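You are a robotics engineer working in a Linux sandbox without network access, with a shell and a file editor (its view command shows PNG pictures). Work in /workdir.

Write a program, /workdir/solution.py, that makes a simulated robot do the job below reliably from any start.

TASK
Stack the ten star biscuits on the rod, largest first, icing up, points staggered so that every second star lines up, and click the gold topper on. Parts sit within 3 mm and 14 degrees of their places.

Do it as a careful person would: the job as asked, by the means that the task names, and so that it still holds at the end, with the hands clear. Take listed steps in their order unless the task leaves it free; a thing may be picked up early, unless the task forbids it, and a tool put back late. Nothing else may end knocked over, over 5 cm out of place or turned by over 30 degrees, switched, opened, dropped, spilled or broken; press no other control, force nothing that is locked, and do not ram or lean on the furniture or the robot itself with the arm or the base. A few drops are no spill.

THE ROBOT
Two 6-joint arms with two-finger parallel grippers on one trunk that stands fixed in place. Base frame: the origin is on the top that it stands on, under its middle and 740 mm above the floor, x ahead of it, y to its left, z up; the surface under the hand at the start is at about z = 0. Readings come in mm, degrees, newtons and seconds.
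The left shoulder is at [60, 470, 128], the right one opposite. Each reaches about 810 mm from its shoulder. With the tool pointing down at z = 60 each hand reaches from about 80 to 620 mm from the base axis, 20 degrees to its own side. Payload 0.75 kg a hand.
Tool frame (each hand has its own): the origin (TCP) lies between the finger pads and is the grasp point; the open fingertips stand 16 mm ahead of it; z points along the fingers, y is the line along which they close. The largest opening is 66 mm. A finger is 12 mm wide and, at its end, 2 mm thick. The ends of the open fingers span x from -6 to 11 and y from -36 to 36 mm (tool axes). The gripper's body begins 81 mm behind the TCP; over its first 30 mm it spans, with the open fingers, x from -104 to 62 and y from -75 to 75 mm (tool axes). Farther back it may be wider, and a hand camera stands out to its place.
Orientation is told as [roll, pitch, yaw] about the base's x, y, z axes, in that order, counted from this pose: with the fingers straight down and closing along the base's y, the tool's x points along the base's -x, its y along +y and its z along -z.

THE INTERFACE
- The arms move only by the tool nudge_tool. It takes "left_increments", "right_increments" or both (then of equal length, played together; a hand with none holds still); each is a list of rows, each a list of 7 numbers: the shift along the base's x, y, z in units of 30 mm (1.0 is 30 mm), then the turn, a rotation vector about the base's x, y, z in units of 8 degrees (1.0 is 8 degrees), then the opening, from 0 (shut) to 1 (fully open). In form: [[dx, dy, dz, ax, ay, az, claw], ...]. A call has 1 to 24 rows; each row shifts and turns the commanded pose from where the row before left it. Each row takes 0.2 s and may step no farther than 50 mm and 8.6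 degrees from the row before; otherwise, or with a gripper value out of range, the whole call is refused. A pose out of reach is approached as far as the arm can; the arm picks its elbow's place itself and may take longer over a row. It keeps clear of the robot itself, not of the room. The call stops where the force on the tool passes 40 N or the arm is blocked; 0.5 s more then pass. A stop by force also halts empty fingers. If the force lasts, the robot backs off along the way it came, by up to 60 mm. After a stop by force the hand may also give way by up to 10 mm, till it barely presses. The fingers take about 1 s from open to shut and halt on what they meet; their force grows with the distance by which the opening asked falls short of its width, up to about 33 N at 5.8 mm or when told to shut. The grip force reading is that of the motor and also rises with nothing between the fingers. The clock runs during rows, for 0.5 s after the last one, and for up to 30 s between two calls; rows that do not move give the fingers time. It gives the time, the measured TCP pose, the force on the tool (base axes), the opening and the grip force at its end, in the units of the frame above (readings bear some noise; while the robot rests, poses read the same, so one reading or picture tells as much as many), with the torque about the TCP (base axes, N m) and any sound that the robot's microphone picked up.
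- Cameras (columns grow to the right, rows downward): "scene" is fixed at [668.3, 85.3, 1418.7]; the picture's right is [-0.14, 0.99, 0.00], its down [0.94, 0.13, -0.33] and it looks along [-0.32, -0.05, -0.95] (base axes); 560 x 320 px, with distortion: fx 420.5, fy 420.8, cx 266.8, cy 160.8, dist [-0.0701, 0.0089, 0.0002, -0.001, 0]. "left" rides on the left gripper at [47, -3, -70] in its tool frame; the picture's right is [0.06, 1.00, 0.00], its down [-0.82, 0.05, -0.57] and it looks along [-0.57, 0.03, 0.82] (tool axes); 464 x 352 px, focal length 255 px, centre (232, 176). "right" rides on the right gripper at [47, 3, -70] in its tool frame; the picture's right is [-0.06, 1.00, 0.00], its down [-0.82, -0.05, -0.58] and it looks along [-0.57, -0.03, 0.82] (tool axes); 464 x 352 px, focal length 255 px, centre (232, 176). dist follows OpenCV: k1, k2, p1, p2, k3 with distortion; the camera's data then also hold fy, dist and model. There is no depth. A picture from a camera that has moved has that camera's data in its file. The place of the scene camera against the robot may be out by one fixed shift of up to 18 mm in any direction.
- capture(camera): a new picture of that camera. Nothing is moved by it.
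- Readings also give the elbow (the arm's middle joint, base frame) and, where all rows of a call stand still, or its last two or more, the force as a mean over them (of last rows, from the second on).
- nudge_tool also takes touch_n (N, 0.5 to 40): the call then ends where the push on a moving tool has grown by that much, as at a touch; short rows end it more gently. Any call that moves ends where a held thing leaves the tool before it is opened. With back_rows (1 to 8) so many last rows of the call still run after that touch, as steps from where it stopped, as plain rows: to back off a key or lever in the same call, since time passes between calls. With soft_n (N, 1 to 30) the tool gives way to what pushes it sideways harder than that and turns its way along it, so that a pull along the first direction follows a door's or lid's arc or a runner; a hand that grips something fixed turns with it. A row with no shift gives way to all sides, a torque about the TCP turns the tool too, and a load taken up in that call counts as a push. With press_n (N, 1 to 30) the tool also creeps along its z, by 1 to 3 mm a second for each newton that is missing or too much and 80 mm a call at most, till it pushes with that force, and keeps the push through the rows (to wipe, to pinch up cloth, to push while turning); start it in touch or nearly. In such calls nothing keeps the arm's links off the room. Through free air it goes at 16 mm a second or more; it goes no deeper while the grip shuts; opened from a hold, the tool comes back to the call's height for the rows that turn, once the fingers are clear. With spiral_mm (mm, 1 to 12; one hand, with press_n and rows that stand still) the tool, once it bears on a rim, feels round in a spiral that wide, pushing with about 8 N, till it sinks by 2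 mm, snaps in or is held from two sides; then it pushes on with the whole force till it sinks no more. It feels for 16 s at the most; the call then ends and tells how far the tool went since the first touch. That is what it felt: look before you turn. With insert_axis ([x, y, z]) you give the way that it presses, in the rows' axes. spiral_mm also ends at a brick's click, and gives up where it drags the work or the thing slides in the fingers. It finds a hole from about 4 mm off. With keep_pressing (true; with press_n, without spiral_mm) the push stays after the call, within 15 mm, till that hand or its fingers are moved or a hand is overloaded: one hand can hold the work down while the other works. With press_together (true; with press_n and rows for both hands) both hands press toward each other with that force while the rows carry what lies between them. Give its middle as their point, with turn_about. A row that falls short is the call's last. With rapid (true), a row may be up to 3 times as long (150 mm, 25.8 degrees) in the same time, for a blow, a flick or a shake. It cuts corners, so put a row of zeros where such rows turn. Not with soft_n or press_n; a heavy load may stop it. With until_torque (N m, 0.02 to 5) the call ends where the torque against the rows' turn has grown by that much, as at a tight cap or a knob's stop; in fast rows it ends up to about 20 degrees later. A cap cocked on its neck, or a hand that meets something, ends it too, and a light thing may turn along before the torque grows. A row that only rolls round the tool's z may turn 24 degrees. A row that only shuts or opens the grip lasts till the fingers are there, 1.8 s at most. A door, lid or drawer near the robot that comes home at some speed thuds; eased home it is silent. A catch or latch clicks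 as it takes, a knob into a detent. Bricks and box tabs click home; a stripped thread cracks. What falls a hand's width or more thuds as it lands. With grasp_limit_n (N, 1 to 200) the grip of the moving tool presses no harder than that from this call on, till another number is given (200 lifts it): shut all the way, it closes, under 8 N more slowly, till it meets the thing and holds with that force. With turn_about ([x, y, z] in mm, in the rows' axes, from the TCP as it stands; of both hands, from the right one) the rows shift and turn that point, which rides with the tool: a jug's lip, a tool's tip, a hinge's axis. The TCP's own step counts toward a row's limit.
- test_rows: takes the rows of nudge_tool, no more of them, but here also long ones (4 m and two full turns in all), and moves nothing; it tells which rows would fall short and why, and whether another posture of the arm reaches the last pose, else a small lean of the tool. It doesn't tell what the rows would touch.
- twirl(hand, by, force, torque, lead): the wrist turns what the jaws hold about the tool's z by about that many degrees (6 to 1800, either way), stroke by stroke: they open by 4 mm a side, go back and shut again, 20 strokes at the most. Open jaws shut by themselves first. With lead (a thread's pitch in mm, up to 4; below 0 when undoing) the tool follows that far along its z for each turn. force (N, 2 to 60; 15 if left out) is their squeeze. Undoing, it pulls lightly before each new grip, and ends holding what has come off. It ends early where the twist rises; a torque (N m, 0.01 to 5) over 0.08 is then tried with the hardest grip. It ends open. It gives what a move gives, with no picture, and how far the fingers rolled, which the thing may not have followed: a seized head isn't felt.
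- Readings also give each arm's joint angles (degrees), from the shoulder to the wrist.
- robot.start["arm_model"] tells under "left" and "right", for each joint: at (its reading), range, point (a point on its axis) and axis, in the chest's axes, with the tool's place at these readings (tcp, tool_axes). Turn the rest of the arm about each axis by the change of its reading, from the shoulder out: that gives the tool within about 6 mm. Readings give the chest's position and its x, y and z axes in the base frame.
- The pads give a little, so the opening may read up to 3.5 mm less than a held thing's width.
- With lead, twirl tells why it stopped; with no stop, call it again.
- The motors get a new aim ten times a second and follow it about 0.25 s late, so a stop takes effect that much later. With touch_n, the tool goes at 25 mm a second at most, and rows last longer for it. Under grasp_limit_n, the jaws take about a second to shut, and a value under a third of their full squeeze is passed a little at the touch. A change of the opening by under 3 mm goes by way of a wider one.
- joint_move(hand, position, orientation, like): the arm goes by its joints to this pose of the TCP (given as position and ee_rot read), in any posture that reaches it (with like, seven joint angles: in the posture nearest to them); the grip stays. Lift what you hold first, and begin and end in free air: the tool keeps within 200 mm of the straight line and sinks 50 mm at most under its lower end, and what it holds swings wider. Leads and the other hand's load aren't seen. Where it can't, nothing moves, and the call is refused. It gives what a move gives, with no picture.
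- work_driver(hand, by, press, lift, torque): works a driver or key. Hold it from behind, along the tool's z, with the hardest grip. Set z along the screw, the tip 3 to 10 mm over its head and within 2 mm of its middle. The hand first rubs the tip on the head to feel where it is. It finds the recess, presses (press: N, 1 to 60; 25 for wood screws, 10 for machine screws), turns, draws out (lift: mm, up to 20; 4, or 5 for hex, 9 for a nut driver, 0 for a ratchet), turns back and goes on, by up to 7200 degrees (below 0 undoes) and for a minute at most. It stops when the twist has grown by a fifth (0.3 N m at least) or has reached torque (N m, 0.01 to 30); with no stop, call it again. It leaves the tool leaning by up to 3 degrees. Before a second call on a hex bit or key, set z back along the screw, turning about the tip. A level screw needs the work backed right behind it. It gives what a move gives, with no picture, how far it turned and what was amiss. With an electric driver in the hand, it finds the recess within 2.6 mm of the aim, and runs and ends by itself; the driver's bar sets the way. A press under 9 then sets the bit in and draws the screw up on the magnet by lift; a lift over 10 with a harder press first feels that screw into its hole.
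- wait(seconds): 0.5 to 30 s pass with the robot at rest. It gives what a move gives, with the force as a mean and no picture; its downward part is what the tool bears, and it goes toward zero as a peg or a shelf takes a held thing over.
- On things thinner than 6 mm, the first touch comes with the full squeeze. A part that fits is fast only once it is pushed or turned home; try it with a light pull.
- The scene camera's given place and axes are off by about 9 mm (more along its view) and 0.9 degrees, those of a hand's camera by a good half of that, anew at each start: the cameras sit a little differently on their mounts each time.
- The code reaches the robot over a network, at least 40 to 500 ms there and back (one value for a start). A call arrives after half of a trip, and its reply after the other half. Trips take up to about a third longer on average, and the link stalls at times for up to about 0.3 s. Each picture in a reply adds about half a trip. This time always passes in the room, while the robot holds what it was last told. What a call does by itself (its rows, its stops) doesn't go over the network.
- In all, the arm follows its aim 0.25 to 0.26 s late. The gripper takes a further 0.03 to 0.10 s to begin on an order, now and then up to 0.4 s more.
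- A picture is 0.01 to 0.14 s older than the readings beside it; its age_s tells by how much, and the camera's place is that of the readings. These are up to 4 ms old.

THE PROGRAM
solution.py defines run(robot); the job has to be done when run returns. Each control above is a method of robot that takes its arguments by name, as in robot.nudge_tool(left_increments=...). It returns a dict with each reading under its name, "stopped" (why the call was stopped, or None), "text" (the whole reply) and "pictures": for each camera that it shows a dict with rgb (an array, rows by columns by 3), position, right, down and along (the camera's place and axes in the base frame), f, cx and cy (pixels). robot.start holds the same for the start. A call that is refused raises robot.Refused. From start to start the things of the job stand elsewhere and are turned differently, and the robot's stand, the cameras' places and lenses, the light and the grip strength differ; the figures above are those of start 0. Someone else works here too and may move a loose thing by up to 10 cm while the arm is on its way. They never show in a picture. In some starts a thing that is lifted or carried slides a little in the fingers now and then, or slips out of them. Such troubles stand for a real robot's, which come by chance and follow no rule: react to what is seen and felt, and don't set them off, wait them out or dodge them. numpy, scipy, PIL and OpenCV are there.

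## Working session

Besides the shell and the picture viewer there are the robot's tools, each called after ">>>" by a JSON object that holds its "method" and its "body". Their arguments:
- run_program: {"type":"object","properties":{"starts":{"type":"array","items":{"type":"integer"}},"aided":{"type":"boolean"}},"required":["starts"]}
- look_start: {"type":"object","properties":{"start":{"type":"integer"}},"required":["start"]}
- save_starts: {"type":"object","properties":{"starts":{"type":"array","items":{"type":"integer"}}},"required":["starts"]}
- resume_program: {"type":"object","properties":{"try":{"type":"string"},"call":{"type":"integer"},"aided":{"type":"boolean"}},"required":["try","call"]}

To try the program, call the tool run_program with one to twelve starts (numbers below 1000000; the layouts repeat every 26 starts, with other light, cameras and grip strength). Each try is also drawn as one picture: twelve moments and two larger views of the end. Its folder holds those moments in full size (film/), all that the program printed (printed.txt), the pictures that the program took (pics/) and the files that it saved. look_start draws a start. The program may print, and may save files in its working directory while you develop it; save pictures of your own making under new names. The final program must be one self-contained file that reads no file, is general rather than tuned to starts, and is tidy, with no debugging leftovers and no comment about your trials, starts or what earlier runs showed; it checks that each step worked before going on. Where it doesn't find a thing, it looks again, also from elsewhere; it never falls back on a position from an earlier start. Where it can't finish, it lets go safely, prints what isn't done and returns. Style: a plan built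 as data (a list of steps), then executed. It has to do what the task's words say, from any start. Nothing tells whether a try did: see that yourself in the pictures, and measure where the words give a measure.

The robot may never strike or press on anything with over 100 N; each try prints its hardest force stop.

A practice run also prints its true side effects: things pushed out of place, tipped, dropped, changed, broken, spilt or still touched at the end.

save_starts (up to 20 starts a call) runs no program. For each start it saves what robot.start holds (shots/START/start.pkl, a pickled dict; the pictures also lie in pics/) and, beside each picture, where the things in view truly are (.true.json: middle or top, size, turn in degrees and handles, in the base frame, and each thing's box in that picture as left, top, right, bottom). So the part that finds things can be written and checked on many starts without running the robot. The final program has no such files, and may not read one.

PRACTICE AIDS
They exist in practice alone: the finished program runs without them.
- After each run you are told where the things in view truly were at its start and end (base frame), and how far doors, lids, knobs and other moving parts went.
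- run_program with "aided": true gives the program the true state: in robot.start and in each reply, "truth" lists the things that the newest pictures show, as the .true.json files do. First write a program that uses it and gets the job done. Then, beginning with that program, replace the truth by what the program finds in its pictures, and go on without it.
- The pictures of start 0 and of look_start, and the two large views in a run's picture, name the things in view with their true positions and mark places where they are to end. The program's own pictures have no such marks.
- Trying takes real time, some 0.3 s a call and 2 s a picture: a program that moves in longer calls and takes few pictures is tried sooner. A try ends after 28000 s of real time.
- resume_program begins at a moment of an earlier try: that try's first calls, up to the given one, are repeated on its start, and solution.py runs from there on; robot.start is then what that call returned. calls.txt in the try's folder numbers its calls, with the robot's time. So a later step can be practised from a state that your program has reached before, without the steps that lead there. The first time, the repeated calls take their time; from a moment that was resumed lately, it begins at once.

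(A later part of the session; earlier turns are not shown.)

```bash
cd /workdir && ls && wc -l src/*.py dev/*.py && cat dev/drive.py dev/wrap.py dev/lg.sh
```

```text
dev
pics
runs
shots
solution.py
src
start0
tmp
  192 src/a_geometry.py
  174 src/b_arm.py
  190 src/c_vision.py
   83 src/d_calibration.py
  223 src/e_parts.py
   95 src/f_room.py
  515 src/g_job.py
   32 dev/ba.py
   65 dev/drive.py
   24 dev/ex.py
   21 dev/joints.py
   28 dev/kin.py
   11 dev/layouts.py
   15 dev/mont.py
   12 dev/mont2.py
   38 dev/off.py
    8 dev/sheet.py
   14 dev/util.py
   47 dev/wedge.py
   22 dev/wrap.py
 1809 total
"""dev driver: logging + checkpoints around the real program"""
import os; os.environ.setdefault('OMP_NUM_THREADS','1')
import sys,pickle,functools,traceback,time,numpy as np
import wrap
np.set_printoptions(precision=2,suppress=True,linewidth=200)
def instrument(m,robot,out):
    def log(*a): print(f'[{robot.n}]',*a,file=out); out.flush()
    def brief(F): return np.r_[F[:3,3],m.spin_of(F[:3,:3]@m.spin([0,0,-m.bearing(F[:3,0])]))[:2],m.bearing(F[:3,0])]
    def after(obj,name,fn):
        f=getattr(obj,name)
        @functools.wraps(f)
        def g(*a,**k):
            r=f(*a,**k)
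            try: fn(r,*a,**k)
            except Exception as e: log('logfail',name,repr(e))
            return r
        setattr(obj,name,g)
    def loc(r,shape,views,*a,**k):
        v=views[-1]; H=np.linalg.inv(v.tool)@r[0]; lev=m.hand_turn(0,24)
        log('  locate',shape.name,brief(r[0]).round(1),'%.2f'%r[1],'in hand',brief(m.pose((0,0,0),lev)@H).round(1),'w',v.width)
    after(m,'locate',loc)
    after(m,'fit_rod',lambda r,views,g,*a,**k:log('  rod',r[0],'share %.2f'%r[1],len(views)))
    def err(arm,goal):
        T=arm.tool();p=arm.held[:3,3] if arm.part else m.TIP_FRONT;B=m.spin([0,0,-m.bearing(-goal[:3,0])])
        return np.r_[B@(m.carry(T,p)-m.carry(goal,p)),B@m.difference(T,goal)[3:]]
    after(m.Arm,'glide',lambda r,arm,goal,*a,**k:log(' glide z=%.1f'%goal[2,3],'err',err(arm,goal).round(1),'F',arm.force))
    def err2(arm,goal,p):
        B=m.spin([0,0,-m.bearing(-goal[:3,0])]); e=-arm.miss(goal,p); return np.r_[B@e[:3],B@e[3:]].round(1)
    after(m.Arm,'centre',lambda r,arm,goal,p,*a,**k:log(' centre','err',err2(arm,goal,p),'q',arm.angles.round(0)))
    after(m.Arm,'plunge',lambda r,arm,goal,p,d:log(' plunge %.1f'%d,'err',err2(arm,goal,p),'F',arm.force))
    after(m.Arm,'grip',lambda r,arm,w,**k:log(' grip %.1f'%w,'->',arm.width,arm.reply[arm.side+'_grip_force']))
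    def ch(r,job,part,*a,**k): log('choose',part.name,r[0].side,brief(r[1]),'lean',r[2])
    after(m.Job,'choose',ch)
    after(m.Job,'probe',lambda r,job,arm,g:log('PROBE',arm.part.name,arm.side,r))
    fol=m.Arm.follow; rec=open('follow.pkl','wb')
    def follow(arm,postures,**k):
        b,l=arm.angles.copy(),arm.lag.copy(); fol(arm,postures,**k)
        rows=robot.last.get(arm.side+'_increments'); pickle.dump(dict(n=robot.n,side=arm.side,before=b,lag=l,path=np.array(postures),after=arm.angles,lag2=arm.lag,F=arm.force,load=arm.chain.load(b),held=bool(arm.part)),rec); rec.flush()
    m.Arm.follow=follow
    init=m.Trouble.__init__
    def ti(s,*a): init(s,*a); log('TROUBLE',*a)
    m.Trouble.__init__=ti
    return log
def drive(robot,plan=None,resume=None,patch=None):
    """resume=(run dir, step index)"""
    m=wrap.build(True); robot=wrap.Logged(robot); out=open('log.txt','w'); log=instrument(m,robot,out); m.log=log
    if patch: patch(m)
    first=0
    if resume:
        first=resume[1]; robot.n,job=pickle.load(open(f'/workdir/runs/{resume[0]}/ck{first}.pkl','rb')); job.robot=robot
        for a in job.arms: a.robot=robot
        for st in job.stars: st.__init__(st.k)
        for key,val in vars(m.Job(robot)).items(): vars(job).setdefault(key,val)
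    else: job=m.Job(robot)
    for i,(step,*args) in list(enumerate(plan(m) if plan else m.PLAN))[first:]:
        pickle.dump((robot.n,job),open(f'ck{i}.pkl','wb')); log('=== step',i,step if isinstance(step,str) else '',args)
        try:
            if callable(step): step(job,*args)
            elif hasattr(job,'attempt'):
                if not job.attempt(step,*args): break
            else: getattr(job,step)(*args)
        except Exception as e:
            traceback.print_exc(file=out); print('failed at',step,args,repr(e)); break
    pickle.dump((robot.n,job),open(f'ck99.pkl','wb'))
    out.close()
"""dev harness: logs replies, builds main from src/*.py"""
import glob,pickle,time,types,sys,os
def source(): return ''.join(open(f).read() for f in sorted(glob.glob('/workdir/src/*.py')))
def build(save=False):
    m=types.ModuleType('main'); sys.modules['main']=m; s=source()
    path='/workdir/tmp/main_built.py'
    if save: path=os.path.abspath('main_built.py')
    open(path,'w').write(s); exec(compile(s,path,'exec'),m.__dict__); return m
class Logged:
    def __init__(s,robot): s._r=robot; s.start=robot.start; s.Refused=robot.Refused; s.n=0; s.f=open('replies.pkl','wb'); pickle.dump(('start',{},robot.start),s.f)
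    def __getattr__(s,name):
        if name.startswith('__'): raise AttributeError(name)
        fn=getattr(s._r,name)
        def call(**kw):
            r=fn(**kw); s.n+=1; s.last=kw; pickle.dump((name,kw,r),s.f); s.f.flush(); return r
        return call
    def __reduce__(s): return (str,('robot',))
def replies(d):
    f=open(d+'/replies.pkl','rb'); out=[]
    while True:
        try: out.append(pickle.load(f))
        except EOFError: return out
#!/bin/sh
# lg.sh RUN [from [to]] : compact log
grep -v '^ *\(File\|~\|\^\)' /workdir/runs/$1*/log.txt | sed 's/  */ /g; s/\[ /[/g; s/ \]/]/g' | awk -v a=${2:-0} -v b=${3:-99999} '{n=substr($1,2)+0; if (substr($1,1,1)!="[" || (n>=a && n<=b)) print}' | cut -c1-150
```

```bash
cd /workdir && cat src/a_geometry.py src/b_arm.py
```

```text
"""Stack ten star biscuits on a rod, largest first and staggered, and click the topper on.

Lengths are in mm, angles in degrees and poses are 4x4 matrices in the base frame.
"""
from dataclasses import dataclass
from itertools import product

import cv2
import numpy as np
from scipy import ndimage
from scipy.cluster.hierarchy import fcluster, linkage
from scipy.spatial import ConvexHull
from scipy.spatial.transform import Rotation

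# The parts.  A star's frame sits under its hole, with x toward one of its points.
STARS = 10
THICK = 12.0
TIP_RADIUS = 61.0 - 4.4 * np.arange(STARS)
NOTCH_RADIUS = 31.8 - 2.31 * np.arange(STARS)
ICING_NOTCH = 30.14 - 2.31 * np.arange(STARS)
ICING_HOLE, ICING_THICK = 5.55, 0.35
FLANK = np.radians(24.5)
BASE_RADIUS, BASE_TOP = 70.0, 22.0
ROD_RADIUS, ROD_TOP = 4.0, 153.0

# The hand, in its tool frame.
OPENING = 66.0
HAND_DOWN = np.diag([-1.0, 1.0, -1.0])
TIP_FRONT = np.array([-1.3, 0.0, 17.2])    # the corners of a fingertip
TIP_BACK = np.array([8.7, 0.0, 17.2])
JOINTS = [0, 1, 3, 4, 5, 6]


# ---------------------------------------------------------------- geometry

def spin(vector):
    """Rotation matrices for rotation vectors given in degrees."""
    return Rotation.from_rotvec(vector, degrees=True).as_matrix()


def spin_of(matrix):
    return Rotation.from_matrix(matrix).as_rotvec(degrees=True)


def pose(position=(0, 0, 0), turn=None):
    result = np.eye(4)
    result[:3, 3] = position
    if turn is not None:
        result[:3, :3] = turn
    return result


def flat_pose(x, y, z, yaw):
    return pose((x, y, z), spin([0, 0, yaw]))


def shifted(frame, shift):
    return pose(shift) @ frame


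def nudged(frame, change):
    """The frame shifted by change[:3] and turned about its origin by change[3:]."""
    return pose(frame[:3, 3] + change[:3], spin(change[3:]) @ frame[:3, :3])


def difference(goal, frame):
    return np.r_[goal[:3, 3] - frame[:3, 3], spin_of(goal[:3, :3] @ frame[:3, :3].T)]


def carry(frame, points):
    return np.asarray(points) @ frame[:3, :3].T + frame[:3, 3]


def hand_turn(heading, lean):
    """Fingers down, then leant toward the heading, which is also the way the camera looks."""
    return spin([0, 0, heading]) @ spin([0, -lean, 0]) @ HAND_DOWN


def direction(angle):
    return np.array([np.cos(np.radians(angle)), np.sin(np.radians(angle)), 0.0])


def bearing(vector):
    return np.degrees(np.arctan2(vector[1], vector[0]))


def wrap(angle, period=360.0):
    return (angle + period / 2) % period - period / 2


def tilt_of(frame):
    return np.degrees(np.arccos(np.clip(frame[2, 2], -1, 1)))


def solve(residuals, start, scales=(3.0, 1.0), rounds=5):
    """Gauss-Newton fit.  `residuals` gives (data, priors); outliers in the data count less."""
    x = np.array(start, float)
    for scale in scales:
        for _ in range(rounds):
            data, priors = residuals(x)
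            values = np.r_[data, priors]
            slopes = np.array([np.concatenate(residuals(x + step)) - values
                               for step in np.eye(len(x)) * 1e-4]).T / 1e-4
            weights = np.r_[1 / (1 + (data / scale) ** 2), np.ones(len(priors))]
            normal = slopes.T @ (slopes * weights[:, None]) + 1e-6 * np.eye(len(x))
            change = np.linalg.solve(normal, slopes.T @ (weights * values))
            x -= change
            if np.abs(change).max() < 3e-3:
                break
    return x


class Chain:
    """One arm's six joints as the motors see them."""

    def __init__(self, model, chest):
        self.zero = np.array(model["at"])[JOINTS]
        self.limits = np.array(model["range"])[JOINTS]
        self.points = np.array(model["point"])[JOINTS] + chest
        axes = np.array(model["axis"])[JOINTS]
        self.axes = axes / np.linalg.norm(axes, axis=1)[:, None]
        self.cross = np.array([np.cross(np.eye(3), axis) for axis in self.axes])
        self.tool = pose(np.array(model["tcp"]) + chest,
                         Rotation.from_matrix(np.array(model["tool_axes"]).T).as_matrix())
        self.shoulder = self.points[1]
        self.upper = np.linalg.norm(self.points[2] - self.points[1])
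        self.fore = np.linalg.norm(self.points[4] - self.points[2])
        self.wrist = carry(np.linalg.inv(self.tool), self.points[4])
        self.sense = np.sign(self.axes[0, 2])

    def links(self, angles):
        """How each link has moved from the model's posture; angles may be a stack of postures."""
        change = np.radians(np.asarray(angles) - self.zero)[..., None, None]
        turns = np.eye(3) + np.sin(change) * self.cross + (1 - np.cos(change)) * (self.cross @ self.cross)
        moves = np.zeros(turns.shape[:-2] + (4, 4))
        moves[..., :3, :3] = turns
        moves[..., :3, 3] = self.points - (turns @ self.points[..., None])[..., 0]
        moves[..., 3, 3] = 1
        for joint in range(1, 6):
            moves[..., joint, :, :] = moves[..., joint - 1, :, :] @ moves[..., joint, :, :]
        return moves

    def forward(self, angles):
        return self.links(angles)[..., 5, :, :] @ self.tool

    def pivots(self, angles):
        """Each joint's axis and a point on it, and the tool's pose."""
        moves = self.links(angles)
        axes = (moves[..., :3, :3] @ self.axes[..., None])[..., 0]
        points = (moves[..., :3, :3] @ self.points[..., None])[..., 0] + moves[..., :3, 3]
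        return axes, points, moves[..., 5, :, :] @ self.tool

    def jacobian(self, angles):
        axes, points, tool = self.pivots(angles)
        return np.vstack([np.radians(np.cross(axes, tool[:3, 3] - points)).T, axes.T])

    def load(self, angles):
        """The horizontal levers, in metres, by which the hand's weight bends each joint."""
        axes, points, tool = self.pivots(angles)
        middle = (tool @ np.array([-15.0, 0.0, -100.0, 1.0]))[..., None, :3]
        return (np.cross(middle - points, [0, 0, -1e-3]) * axes).sum(-1)

    def refine(self, goal, angles):
        for _ in range(8):
            change = np.linalg.lstsq(self.jacobian(angles), difference(goal, self.forward(angles)), rcond=1e-4)[0]
            angles = angles + change * min(1.0, 15 / (np.abs(change).max() + 1e-9))
            if np.abs(change).max() < 1e-3:
                break
        return angles

    def bends(self, wrist):
        """Azimuth, the upper arm's elevation and the elbow's bend that put the wrist there."""
        reach = wrist - self.shoulder
        span = np.linalg.norm(reach)
        elbow = np.arccos((span ** 2 - self.upper ** 2 - self.fore ** 2) / (2 * self.upper * self.fore))
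        rise = np.arcsin(reach[2] / span) + np.arcsin(self.fore * np.sin(elbow) / span)
        return np.array([self.sense * bearing(reach), -np.degrees(rise), np.degrees(elbow)])

    def inverse(self, goal):
        """The elbow-up posture for a tool pose, or None where there is none with room to spare."""
        wrist = carry(goal, self.wrist)
        span = np.linalg.norm(wrist - self.shoulder)
        if not 130 < span < self.upper + self.fore - 8:
            return None
        angles = np.r_[self.zero[:3] + wrap(self.bends(wrist) - self.bends(self.points[4])), 0, 0, 0]
        axes, _, tool = self.pivots(angles)
        basis = np.array([axes[3], axes[4], np.cross(axes[3], axes[4])])
        rest = Rotation.from_matrix(basis @ goal[:3, :3] @ tool[:3, :3].T @ basis.T)
        angles[3:] = rest.as_euler("XYX", degrees=True) * [1, 1, np.sign(axes[5] @ axes[3])]
        angles = self.refine(goal, angles)
        inside = (angles > self.limits[:, 0] + 6) & (angles < self.limits[:, 1] - 6)
        return angles if inside.all() and angles[4] > 10 and abs(angles[3]) < 100 else None


# ---------------------------------------------------------------- the arms

class Trouble(Exception):
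    """A step did not go as planned and has to be tried anew."""


class Arm:
    """Moves one arm in true coordinates, allowing for its joints' offsets and friction."""

    SLACK = np.array([0.13, 0.6, 0.4, 0.1, 0.2, 0.17])    # half of each unloaded joint's dead band
    SPREAD = np.repeat([0.6, 3.0, 1.0, 5.0, 4.0, 0.35], 3)    # of the calibration's values

    def __init__(self, robot, side):
        self.robot, self.side = robot, side
        start = robot.start
        self.chain = Chain(start["arm_model"][side], np.array(start["chest position"]))
        self.lens = camera_pose(start["pictures"][side])
        self.lens = np.linalg.inv(self.chain.tool) @ self.lens
        self.calibration = np.zeros(18)    # joint offsets and flex, the arm's shift, the camera's shift and turn
        self.lag = np.zeros(6)             # where the command lies in each joint's dead band
        self.claw = 1.0
        self.part = self.held = None       # what the hand holds, and its pose in the tool's frame
        self.read(start)

    def read(self, reply):
        """Takes the joint angles from a reply, sharpened by its finer tool position."""
        side = self.side
        angles = np.array(reply[side + "_joint angles"])[JOINTS]
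        turn = Rotation.from_euler("xyz", reply[side + "_ee_rot"], degrees=True).as_matrix() @ HAND_DOWN
        error = difference(pose(reply[side + "_position"], turn), self.chain.forward(angles))
        weights = np.r_[[8.0] * 3, [20.0] * 3]
        slopes = np.vstack([self.chain.jacobian(angles) * weights[:, None], 20 * np.eye(6)])
        self.angles = angles + np.linalg.lstsq(slopes, np.r_[error * weights, np.zeros(6)], rcond=None)[0]
        self.width = reply[side + "_gripper_width"]
        self.force = np.array(reply[side + "_wrist_force"])
        self.reply = reply

    def bend(self, angles, calibration=None):
        """How far the joints truly are from their readings."""
        values = self.calibration if calibration is None else calibration
        return values[:6] + self.chain.load(angles) * [0, values[6], values[7], values[8], values[8], 0]

    def tool(self, angles=None, calibration=None):
        angles = self.angles if angles is None else angles
        values = self.calibration if calibration is None else calibration
        return shifted(self.chain.forward(angles + self.bend(angles, values)), values[9:12])

    def mount(self, calibration=None):
        return nudged(self.lens, (self.calibration if calibration is None else calibration)[12:])

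    def posture(self, goal):
        """The readings at which the tool truly has this pose, or None."""
        angles = self.chain.inverse(shifted(goal, -self.calibration[9:12]))
        return None if angles is None else angles - self.bend(angles - self.bend(angles))

    def near_posture(self, goal):
        angles = self.chain.refine(shifted(goal, -self.calibration[9:12]), self.angles + self.bend(self.angles))
        return angles - self.bend(angles - self.bend(angles))

    def look(self):
        picture = self.robot.capture(camera=self.side)["pictures"][self.side]
        angles = self.chain.refine(camera_pose(picture) @ np.linalg.inv(self.lens), self.angles)
        self.lag, self.angles = self.lag + self.angles - angles, angles
        return View(self, picture, angles)

    def send(self, rows, **options):
        """Plays rows and returns why they were stopped, or None."""
        for first in range(0, len(rows), 24):
            self.read(self.robot.nudge_tool(**{self.side + "_increments": rows[first:first + 24]}, **options))
            if self.reply["stopped"]:
                return self.reply["stopped"]
        return None

    def follow(self, postures, **options):
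        """Runs through joint postures, one a row, leading each joint by its dead band."""
        before, lag = self.angles, self.lag
        aims = [before + lag]
        slack = self.SLACK + [0, 1.4, 0, 0, 0, 0] * np.abs(self.chain.load(postures[-1]))
        for earlier, angles in zip([before] + postures[:-1], postures):
            step = angles - earlier
            lead = np.sign(step) * np.clip(np.sign(step) * lag, slack, slack + 0.45)
            share = np.minimum(1, np.abs(step) / 0.02)
            lag = share * lead + (1 - share) * 0.7 * lag
            aims.append(angles + lag)
        frames = self.chain.forward(np.array(aims))
        rows = []
        for earlier, frame in zip(frames, frames[1:]):
            step = difference(frame, earlier)
            parts = int(max(np.linalg.norm(step[:3]) / 48, np.linalg.norm(step[3:]) / 8.4)) + 1
            rows += [[*(step[:3] / 30 / parts), *(step[3:] / 8 / parts), self.claw]] * parts
        stopped = self.send(rows, **options)
        if stopped:
            self.lag = np.zeros(6)
            raise Trouble(f"the {self.side} arm was stopped: {stopped}")
        left = aims[-1] - self.angles
        edge = np.clip(left, -slack, slack)
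        moved = np.abs(self.angles - before)
        self.lag = np.where(moved > 0.1, left - np.clip(left - edge, -0.3, 0.3), left)
        self.lag = np.where(moved > 3, np.clip(lag, -slack, slack), self.lag)

    def travel(self, *postures):
        """Goes through postures along straight lines in joint space, easing in and out."""
        corners = np.array([self.angles, *postures])
        lengths = []
        for earlier, later in zip(corners, corners[1:]):
            frames = self.chain.forward(np.linspace(earlier, later, 6))
            steps = np.array([difference(b, a) for a, b in zip(frames, frames[1:])])
            lengths.append(max(np.linalg.norm(steps[:, :3], axis=1).sum() / 36,
                               np.linalg.norm(steps[:, 3:], axis=1).sum() / 7.5, 1e-3))
        path = []
        for earlier, later, length in zip(corners, corners[1:], lengths):
            count = int(length) + 3
            pace = np.minimum(1, np.minimum(np.arange(count) + 1, count - np.arange(count)) / 2.5)
            path += [earlier + (later - earlier) * share for share in np.cumsum(pace) / pace.sum()]
        self.follow(path)

    def glide(self, goal, pace=8.0, **options):
        """Moves the tool along a straight line, `pace` mm a row."""
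        start = self.tool()
        step = difference(goal, start)
        count = int(max(np.linalg.norm(step[:3]) / pace, np.linalg.norm(step[3:]) / 4)) + 2
        self.follow([self.near_posture(nudged(start, step * share))
                     for share in np.arange(1, count + 1) / count], **options)

    def miss(self, goal, point):
        """The shift and turn that would bring a point of the tool to where the goal puts it."""
        tool = self.tool()
        return np.r_[carry(goal, point) - carry(tool, point), difference(goal, tool)[3:]]

    def slopes(self, point):
        """How a point of the tool shifts and turns for each degree of each joint."""
        slopes = self.chain.jacobian(self.angles)
        slopes[:3] += np.radians(np.cross(slopes[3:].T, self.tool()[:3, :3] @ point)).T
        return slopes

    def fall(self, point):
        """The way a point of the tool goes for each mm that the shoulder alone lowers it."""
        way = self.slopes(point)[:3, 1]
        return way / -way[2]

    def plunge(self, goal, point, depth):
        """Lowers a point by the shoulder alone, the steadiest move; returns how far below its goal it gets."""
        drop = depth - self.miss(goal, point)[2]
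        if drop > 0.3:
            change = np.array([0, drop / -self.slopes(point)[2, 1], 0, 0, 0, 0])
            self.follow([self.angles + change * share for share in np.linspace(0, 1, 3 + int(drop / 2))[1:]])
        return self.miss(goal, point)[2]

    def centre(self, goal, point, within, tries=12):
        """Corrects with the waist and wrist until a plunge would take a point through its goal."""
        for attempt in range(tries):
            error = self.miss(goal, point)
            error[:3] += self.fall(point) * error[2]
            if np.hypot(*error[:2]) < within * (1 + attempt / tries):
                return
            slopes = self.slopes(point)
            slopes[:3] += np.outer(self.fall(point), slopes[2])
            weights = np.array([3, 3, 0, 0.5, 0.5, 0.5])
            effort = np.diag([2.0, 1e3, 1e3, 1.0, 1.0, 1.5])
            change = np.linalg.lstsq(np.vstack([slopes * weights[:, None], effort]),
                                     np.r_[error * weights, np.zeros(6)], rcond=None)[0]
            change[np.abs(change) < 0.035] = 0
            self.follow([self.angles + change * share for share in (0.5, 1.0, 1.0)])

    def poise(self, goal, point, gap):
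        """Glides to where a point of the tool is a plunge of `gap` above its goal."""
        self.glide(shifted(goal, self.fall(point) * -gap))

    def grip(self, width, **options):
        """Sets the fingers' opening; 0 squeezes."""
        self.claw = float(np.clip(width / OPENING, 0, 1))
        self.send([[0, 0, 0, 0, 0, 0, self.claw]] * 2, **options)
```

```bash
cd /workdir && cat src/g_job.py
```

```text
# ---------------------------------------------------------------- the job

# Azimuth, radius and height of the tool from its shoulder, then its swivel, lean and side tilt.
SURVEY = [(-5, 200, 280, 20, -15, 0), (-5, 190, 290, -35, -15, -15), (25, 410, 300, 35, -15, 15),
          (35, 430, 240, -35, 20, 0), (40, 440, 300, -35, -10, -15), (45, 560, 220, 0, 25, 0),
          (40, 450, 230, 35, 20, 0), (80, 280, 230, 20, -25, -15), (85, 260, 250, -35, -20, 15),
          (85, 200, 310, -20, 20, 0), (80, 230, 290, -35, -20, -15), (35, 200, 310, 35, -20, 15)]
PARKED = (0, 260, 250, 0, 0, 0)
SQUEEZE = 200.0
HOLE_BEYOND = 1.0    # a held part's hole lies this much farther from the camera than its outline suggests
TRIES = 8


def polar_posture(arm, azimuth, radius, height, swivel, lean, tilt):
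    sense = arm.chain.sense
    position = arm.chain.shoulder * [1, 1, 0] + radius * direction(sense * azimuth) + [0, 0, height]
    return arm.chain.inverse(pose(position, hand_turn(sense * (azimuth + swivel), lean) @ spin([sense * tilt, 0, 0])))


def turned(frame, angle):
    return frame @ flat_pose(0, 0, 0, angle)


def raised(frame, height):
    return shifted(frame, [0, 0, height])


def yaw_of(frame):
    return bearing(frame[:3, 0])


def levelled(frame):
    return flat_pose(*frame[:3, 3], yaw_of(frame))


def around(frame, reach=4):
    """Guesses on a small grid round a pose."""
    return [shifted(frame, [dx, dy, 0]) for dx, dy in product((0, -reach, reach), repeat=2)]


def strain(postures):
    """How awkward postures are: a stretched elbow, a straight or twisted wrist."""
    postures = np.array(postures)
    return ((np.maximum(0, 50 - postures[:, 2].min()) / 12) ** 2 + (np.maximum(0, 35 - postures[:, 4].min()) / 12) ** 2
            + (np.abs(postures[:, 5]).max() / 60) ** 2)


class Job:
    def __init__(self, robot):
        self.robot = robot
        self.arms = [Arm(robot, side) for side in ("left", "right")]
        self.room = Room(self.arms)
        self.stars = [Star(k) for k in range(STARS)]
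        self.topper = Topper()
        self.last_seen = {}    # where each part was before it went missing
        self.vacated = []      # places on the table from which parts were taken

    # -------- looking

    def park(self, arm):
        posture = polar_posture(arm, *PARKED)
        if np.abs(arm.angles - posture).max() > 5:
            self.room.go(arm, posture)

    def make_way(self, arm):
        for other in self.arms:
            if other is not arm:
                self.park(other)

    def sweep(self, arm):
        views = []
        for place in SURVEY:
            arm.travel(polar_posture(arm, *place))
            views.append(arm.look())
        self.park(arm)
        return views

    def survey(self):
        """Looks over the table, calibrates both arms on the stars and maps all things."""
        for arm in self.arms:
            self.park(arm)
        sweeps = [self.sweep(arm) for arm in self.arms]
        fingers = [find_fingers(arm, views) for arm, views in zip(self.arms, sweeps)]
        seen = [[star for view in views for star in flat_stars(view)] for views in sweeps]
        for arm, errors, sightings in zip(self.arms, fingers, seen):
            for reach in (55, 30):
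                adjust([arm], [errors], group(sightings, reach))
        adjust(self.arms, fingers, group(sum(seen, []), 60))
        known = self.identify(sum(seen, []))
        adjust(self.arms, fingers, list(known.values()), [star.notch for star in known])
        views = sum(sweeps, [])
        for star, sightings in known.items():
            self.room.loose[star] = max(sightings, key=lambda s: s.share - s.misfit).frame
        self.room.tip = find_rod(views)
        topper = find_topper(views)
        if topper is not None:
            self.room.loose[self.topper] = topper

    def star_of(self, size):
        """The star whose icing has notches of this radius, or None."""
        star = min(self.stars, key=lambda s: abs(s.notch - size))
        return star if abs(star.notch - size) < 0.9 else None

    def identify(self, sightings):
        """The sightings of each star, told by its size."""
        known = {}
        for members in sorted(group(sightings, 20), key=len, reverse=True):
            star, place = self.star_of(np.median([sighting.place[3] for sighting in members])), members[0].place
            if star and star not in known and in_reach(place) and all(
                    np.linalg.norm(place[:2] - other[0].place[:2]) > 30 for other in known.values()):
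                known[star] = members
        return known

    def outlooks(self, point):
        """Pictures from all over the table, beginning with those that show a point best."""
        def aside(option):
            arm, posture = option
            spot = carry(np.linalg.inv(arm.tool(posture) @ arm.mount()), point)
            return np.linalg.norm(spot - spot[2] * np.array([0, -0.2, 1])) + 0.5 * abs(spot[2])

        for change in ([0, 0, 0, 0, 0, 0], [8, 0, 0, -10, 0, 0]):
            options = [(arm, polar_posture(arm, *np.add(place, change))) for arm in self.arms for place in SURVEY]
            for arm, posture in sorted([option for option in options if option[1] is not None], key=aside):
                self.make_way(arm)
                self.room.go(arm, posture)
                yield arm.look()

    def on_stack(self, view, star):
        """The pose of a star if a picture shows it at its place on the rod, else None."""
        guesses = [flat_pose(*self.room.tip[:2], star.seat, yaw) for yaw in range(0, 72, 6)]
        frame, share = locate(star, [view], guesses, [3, 3, 3, 2, 2, 8])
        return frame if share > 0.6 and np.linalg.norm(frame[:3, 3] - guesses[0][:3, 3]) < 6 else None

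    def find(self, part):
        """Looks for a part that has gone missing, and notes all stars that show on the way."""
        views = []
        for view in self.outlooks(self.last_seen.get(part, self.room.tip * [1, 1, 0])):
            views.append(view)
            for sighting in flat_stars(view):
                star = self.star_of(sighting.place[3])
                if star and star not in self.room.stack and in_reach(sighting.place):
                    self.room.loose[star] = sighting.frame
            if part is self.topper:
                frame, places = find_topper(views), self.room.loose
            else:
                frame, places = self.on_stack(view, part), self.room.stack
            if frame is not None:
                places[part] = frame
            if part in self.room.loose or part in self.room.stack:
                return
        raise Trouble(f"{part.name} is nowhere to be seen")

    # -------- planning

    def ways(self, arm, part, frames, tools):
        """Those of a part's frames, the best first and with their cost, at which the hand can take all poses."""
        pieces = hand_pieces(part.opening)
        found = []
        for frame in frames:
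            postures = [arm.posture(frame @ tool) for tool in tools]
            if all(posture is not None for posture in postures):
                gap = self.room.clearance(arm, postures, pieces, [part, *self.room.stack]).min()
                if gap > 0.5:
                    found.append((strain(postures) + (np.maximum(0, 12 - gap) / 4) ** 2, frame))
        return sorted(found, key=lambda way: way[0])

    def right_yaw(self, star):
        """A star's turn on the rod that staggers it against those below."""
        turns = [np.exp(5j * np.radians(yaw_of(self.room.stack[below]) + 36 * (star.k - below.k)))
                 for below in self.stars[:star.k]]
        return np.angle(sum(turns), deg=True) / 5

    def ways_on(self, arm, part, grasp, yaws=None):
        """The ways in which an arm can bring a part down the rod to its seat."""
        if yaws is None:
            free = part is self.topper or part.k == 0
            yaws = range(0, 360, 15) if free else self.right_yaw(part) + np.arange(0, 360, 72)
        seats = [flat_pose(*self.room.tip[:2], part.seat, yaw) for yaw in yaws]
        tools = [raised(grasp, height) for height in np.linspace(0, ROD_TOP + 25 - part.seat, 4)]
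        return self.ways(arm, part, seats, tools + part.exits())

    def choose(self, part, place):
        """The arm, the part's frame and the lean with which the part is best taken to the rod."""
        frames = [turned(place, angle) for angle in range(0, 360, part.period)]
        options = []
        for arm, lean in product(self.arms, part.leans):
            grasp = part.grasp(lean)
            tools = [raised(tool, height) for tool in (grasp, part.gate(lean)) for height in (0, 45)]
            picks = self.ways(arm, part, frames, tools)
            if picks:
                puts = self.ways_on(arm, part, grasp)
                cost = picks[0][0] + (puts[0][0] if puts else 1000) + ((lean - part.leans[0]) / 8) ** 2
                options.append((cost, arm, picks[0][1], lean))
        if not options:
            raise Trouble(f"no arm reaches {part.name}")
        return min(options, key=lambda option: option[0])[1:]

    # -------- picking

    def sight(self, arm, part, frame):
        """The pose of a part that lies level, from a new picture."""
        found, share = locate(part, [arm.look()], around(frame), [6, 6, 1.0, 0.4, 0.4, 10])
        if share < 0.6:
            self.lose(part, frame)
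            raise Trouble(f"{part.name} is not where it was")
        return levelled(found)

    def lose(self, part, frame):
        self.last_seen[part] = frame[:3, 3] * [1, 1, 0]
        self.room.loose.pop(part, None)
        self.room.stack.pop(part, None)

    def feel(self, arm, view=None):
        """Measures how the hand holds its part; returns the part's pose."""
        view = view or arm.look()
        frame, share = locate(arm.part, [view], [view.tool @ arm.held], [3, 3, 3, 5, 5, 5])
        if share < 0.75:
            guesses = [view.tool @ arm.held @ pose([0, 0, up], spin([roll, pitch, 0]))
                       for up in range(-8, 9, 2) for roll in (-5, 0, 5) for pitch in range(-24, 25, 6)]
            frame, share = max((frame, share), locate(arm.part, [view], guesses, [4, 4, 4, 8, 8, 8]),
                               key=lambda fit: fit[1])
        if share < 0.5:
            raise Trouble(f"{arm.part.name} is not in the hand as it was")
        arm.held = np.linalg.inv(view.tool) @ frame
        return frame

    def watch(self, arm, star, frame):
        """A star's pose while the fingers are at it, and the height of their front corners in it."""
        view = arm.look()
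        frame, share = locate(star, [view], around(frame), [3, 3, 3, 5, 5, 5])
        if share < 0.5:
            raise Trouble(f"{star.name} is not between the fingers")
        return frame, carry(np.linalg.inv(frame) @ view.tool, TIP_FRONT)[2]

    def enter(self, arm, star, frame, lean):
        """Brings the fingertips down into two notches of a star, anew where they land on it."""
        gate, drift = star.gate(lean), np.zeros(3)
        for _ in range(10):
            arm.poise(frame @ gate, TIP_BACK, 13)
            frame = self.sight(arm, star, frame)
            arm.plunge(frame @ gate, TIP_BACK, -4.5)
            if star.k < 2:
                frame = self.sight(arm, star, frame)
            arm.centre(shifted(frame @ gate, -drift), TIP_BACK, max(0.5, (star.opening - star.span) / 7))
            if any(arm.plunge(frame @ gate, TIP_BACK, 3.0) > 1.5 for _ in range(2)):
                return frame
            drift += arm.miss(frame @ gate, TIP_BACK)[:3] * [-0.4, -0.4, 0]
        raise Trouble(f"the fingers keep landing on {star.name}")

    def wedge(self, arm, star, frame, lean):
        """Draws the fingertips back over a tight star until their front corners drop into its notches too."""
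        arm.glide(frame @ star.fingers_at(9, 8, lean), 1.5)
        for extra in range(5):
            frame, height = self.watch(arm, star, frame)
            frame = levelled(frame)
            if height < THICK - 1.3:
                return frame
            for behind in (9, 13 + 1.5 * extra):
                arm.glide(frame @ star.fingers_at(behind, 5.0 - 0.8 * extra, lean), 1.5)
        raise Trouble(f"the fingers do not go into the notches of {star.name}")

    def pick(self, part):
        """Takes a part from the table, or off the rod, and returns the arm that holds it."""
        place = {**self.room.loose, **self.room.stack}[part]
        arm, frame, lean = self.choose(part, place)
        self.make_way(arm)
        arm.claw = 1.0
        self.room.go(arm, arm.posture(raised(frame @ part.gate(lean), 45)))
        frame = self.sight(arm, part, frame)
        arm.claw = part.opening / OPENING
        if part is self.topper:
            arm.glide(frame @ part.gate(lean))
            frame = self.sight(arm, part, frame)
        else:
            frame = self.enter(arm, part, frame, lean)
        if part.tight:
            frame = self.wedge(arm, part, frame, lean)
        else:
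            arm.glide(raised(frame @ part.grasp(lean), 1.5), 2.5)
            arm.plunge(frame @ part.grasp(lean), TIP_BACK, 0)
        arm.grip(0, grasp_limit_n=SQUEEZE)
        arm.part, arm.held = part, np.linalg.inv(arm.tool()) @ frame
        if part in self.room.loose:
            self.vacated.append(frame[:2, 3])
        self.lose(part, frame)
        self.lift(arm)
        self.feel(arm)
        return arm

    def lift(self, arm):
        """Raises a held part clear of the table, or of the rod if it is on it."""
        x, y, height = (arm.tool() @ arm.held)[:3, 3]
        top = ROD_TOP + 17 if np.hypot(*(self.room.tip[:2] - [x, y])) < 10 else 45
        if top > height + 3:
            arm.glide(raised(arm.tool(), top - height), 6)

    # -------- letting go

    def unwedge(self, arm, star, frame):
        """Leans the open hand back until its fingers come out of a tight star."""
        for lean in (47, 52, 57):
            arm.glide(frame @ star.fingers_at(6.0, 5.8, lean), 1.5)
            arm.glide(frame @ star.fingers_at(2.5, 9, lean), 1.5)
            arm.glide(frame @ star.fingers_at(3.0, 19, lean), 3)
            found, share = locate(star, [arm.look()], [raised(frame, up) for up in range(0, 16, 3)], [3, 3, 3, 5, 5, 5])
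            if share > 0.5 and found[2, 3] < frame[2, 3] + 5:
                return
        raise Trouble(f"{star.name} sticks in the open fingers")

    def back_off(self, arm):
        arm.glide(raised(arm.tool(), 16), 4)
        arm.glide(arm.tool() @ pose([0, 0, -45]))

    def let_go(self, arm, places):
        """Opens the fingers, notes where the part is left and draws the hand clear."""
        part, frame = arm.part, levelled(arm.tool() @ arm.held)
        arm.grip(part.opening)
        if part.tight:
            self.unwedge(arm, part, frame)
        arm.part, places[part] = None, frame
        self.back_off(arm)

    def set_down(self, arm):
        """Puts the held part on a free place of the table."""
        part, grasp = arm.part, np.linalg.inv(arm.held)
        balls = self.room.obstacles()
        spots = [spot + shift for spot in self.vacated for shift in product((0, -25, 25), repeat=2)]
        radius = np.linalg.norm(part.corners[:, :2], axis=1).max()
        frames = [flat_pose(*spot, 0, yaw) for spot in spots for yaw in range(0, 360, 30)
                  if (np.linalg.norm(balls[:, :2] - spot, axis=1) - balls[:, 3]).min() > radius + 10]
        ways = self.ways(arm, part, frames, [grasp, raised(grasp, 45)] + part.exits())
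        if not ways:
            raise Trouble(f"there is no place to put {part.name} down")
        frame = ways[0][1]
        self.room.go(arm, arm.posture(raised(frame @ grasp, 45)))
        self.feel(arm)
        goal = frame @ np.linalg.inv(arm.held)
        arm.poise(goal, arm.held[:3, 3], 8)
        arm.plunge(goal, arm.held[:3, 3], 1.0)
        self.let_go(arm, self.room.loose)

    # -------- stacking

    def on_rod(self, arm, yaw, height):
        """The tool's pose that holds its part level on the rod's axis."""
        return flat_pose(*self.room.tip[:2], height, yaw) @ pose([-HOLE_BEYOND, 0, 0]) @ np.linalg.inv(arm.held)

    def viewpoint(self, arm, yaw, side):
        """A posture to one side of the rod from which its tip shows past the part in the hand."""
        lens = np.linalg.inv(arm.mount())
        pieces = [carry(lens @ arm.held, piece) for piece in arm.part.pieces]
        covers = [ConvexHull(piece[:, :2] / piece[:, 2:]).equations for piece in pieces]
        options = product(range(40, 120, 5), range(-40, 31, 5), range(0, 41, 10))
        for height, ahead, inward in sorted(options, key=lambda o: o[0] + abs(o[1] + 5) + 2 * o[2]):
            goal = shifted(self.on_rod(arm, yaw, ROD_TOP + height), spin([0, 0, yaw]) @ [ahead, 32 * side, 0])
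            goal = shifted(goal, -inward * direction(bearing(goal[:3, 3] - arm.chain.shoulder)))
            tip = carry(lens @ np.linalg.inv(goal), self.room.tip)
            if tip[1] / tip[2] > -0.56 and all((cover @ (tip / tip[2])).max() > 0.07 for cover in covers):
                posture = arm.posture(goal)
                if posture is not None:
                    return posture
        raise Trouble(f"the {arm.side} camera gets no view of the rod")

    def aim(self, arm, yaw):
        """Looks at the rod's tip from both sides."""
        views = []
        for side in (-1, 1):
            self.room.go(arm, self.viewpoint(arm, yaw, side))
            views.append(arm.look())
            self.feel(arm, views[-1])
        tip, share = fit_rod(views, self.room.tip, [4, 4, 2], min(70, ROD_TOP - arm.part.seat - 4))
        if share < 0.5:
            raise Trouble("the rod is not where it was")
        self.room.tip = tip

    def probe(self, arm, goal):
        """Lowers the part onto the rod's tip by small steps; False as soon as it tips up or stops."""
        hole, before = arm.held[:3, 3], arm.held
        for depth in (2.5, 4.5, 9.0):
            arm.plunge(goal, hole, depth)
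            reached = self.room.tip[2] - self.feel(arm)[2, 3]
            tipped = np.linalg.norm(difference(arm.held, before)[3:])
            if reached > 3.5:
                return True
            if tipped > 2.5 or reached < depth - 3.5:
                break
        return False

    def thread(self, arm, yaw):
        """Feels the part's hole onto the rod's tip, always at the likeliest spot not yet tried."""
        spots = np.array(list(product(np.arange(-7, 7.1, 0.25), np.arange(-7, 7.1, 0.25), [0])))
        odds = (1 + (spots[:, 0] / 3) ** 2 + (spots[:, 1] / 2) ** 2) ** -3
        turn, top = spin([0, 0, yaw]), self.room.tip[2]
        for _ in range(12):
            if not self.ways_on(arm, arm.part, np.linalg.inv(arm.held), [yaw]):
                break
            spot = spots[ndimage.gaussian_filter(odds.reshape(57, 57), 4).argmax()]
            arm.poise(shifted(self.on_rod(arm, yaw, top), turn @ spot), arm.held[:3, 3], 15)
            self.feel(arm)
            goal, hole = shifted(self.on_rod(arm, yaw, top), turn @ spot), arm.held[:3, 3]
            arm.plunge(goal, hole, -5.5)
            arm.centre(goal, hole, 0.6)
            if self.probe(arm, goal):
                return
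            landed = spot - turn.T @ arm.miss(goal, hole)[:3] * [1, 1, 0]
            odds *= 1 - 0.9 * np.exp(-(np.linalg.norm(spots - landed, axis=1) / 1.9) ** 4)
            arm.glide(raised(arm.tool(), 10))
        raise Trouble(f"{arm.part.name} does not go onto the rod")

    def lower(self, arm, yaw):
        """Guides a threaded star down the rod until it rests on the stack."""
        if not self.ways_on(arm, arm.part, np.linalg.inv(arm.held), [yaw]):
            raise Trouble(f"{arm.part.name} has shifted in the fingers")
        seat = arm.part.seat + self.room.tip[2] - ROD_TOP
        height = (arm.tool() @ arm.held)[2, 3]
        for height in np.linspace(height, seat + 5, 2 + int(max(0, height - seat) / 45))[1:]:
            arm.glide(self.on_rod(arm, yaw, height), 5)
            self.feel(arm)
        if arm.plunge(self.on_rod(arm, yaw, seat), arm.held[:3, 3], 0.0) < -5:
            raise Trouble(f"{arm.part.name} sticks on the rod")

    def fetch(self, part):
        """Brings a part onto the rod's tip; returns the arm that holds it and the part's turn."""
        arm = next((arm for arm in self.arms if arm.part), None) or self.pick(part)
        ways = self.ways_on(arm, part, np.linalg.inv(arm.held))
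        if not ways:
            self.set_down(arm)
            raise Trouble(f"{part.name} has to be gripped anew")
        yaw = yaw_of(ways[0][1])
        self.make_way(arm)
        self.aim(arm, yaw)
        self.thread(arm, yaw)
        return arm, yaw

    def missing(self, part):
        return part not in {*self.room.loose, *self.room.stack, *(arm.part for arm in self.arms)}

    def stack(self, k):
        """Puts a star on the rod and checks that it lies there as it should."""
        star = self.stars[k]
        if self.missing(star):
            self.find(star)
        if star not in self.room.stack or not self.sits(star):
            arm, yaw = self.fetch(star)
            self.lower(arm, yaw)
            self.let_go(arm, self.room.stack)
            frame = self.on_stack(arm.look(), star)
            if frame is None:
                self.lose(star, self.room.stack[star])
                raise Trouble(f"{star.name} does not show on the stack")
            self.room.stack[star] = frame
        if not self.sits(star):
            raise Trouble(f"{star.name} is not staggered")

    def sits(self, star):
        return star.k == 0 or abs(wrap(yaw_of(self.room.stack[star]) - self.right_yaw(star), 72)) < 7

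    def crown(self):
        if self.missing(self.topper):
            self.find(self.topper)
        arm, yaw = self.fetch(self.topper)

    def withdraw(self):
        for arm in self.arms:
            self.park(arm)

    # -------- getting over troubles

    def holds(self, arm):
        """Whether the part is still between the fingers."""
        arm.grip(0)
        if arm.width < arm.part.span * 0.7 - 4:
            return False
        try:
            self.feel(arm)
        except Trouble:
            return False
        return True

    def recover(self):
        """Takes stock of the hands and brings them into free air."""
        for arm in self.arms:
            if arm.part and self.holds(arm):
                self.lift(arm)
                continue
            if arm.part:
                self.lose(arm.part, arm.tool() @ arm.held)
                arm.grip(arm.part.opening)
                arm.part = None
            if arm.tool()[2, 3] < ROD_TOP + 45:
                self.back_off(arm)

    def attempt(self, step, *arguments):
        """Does a step of the plan, anew after each trouble; returns whether it is done."""
        for count in range(TRIES):
            try:
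                if count:
                    self.recover()
                getattr(self, step)(*arguments)
                return True
            except (Trouble, self.robot.Refused) as trouble:
                print(f"{step}: {trouble}")
        return False


PLAN = [("survey",), *[("stack", k) for k in range(STARS)], ("crown",), ("withdraw",)]


def run(robot):
    job = Job(robot)
    for step, *arguments in PLAN:
        if not job.attempt(step, *arguments):
            return
```

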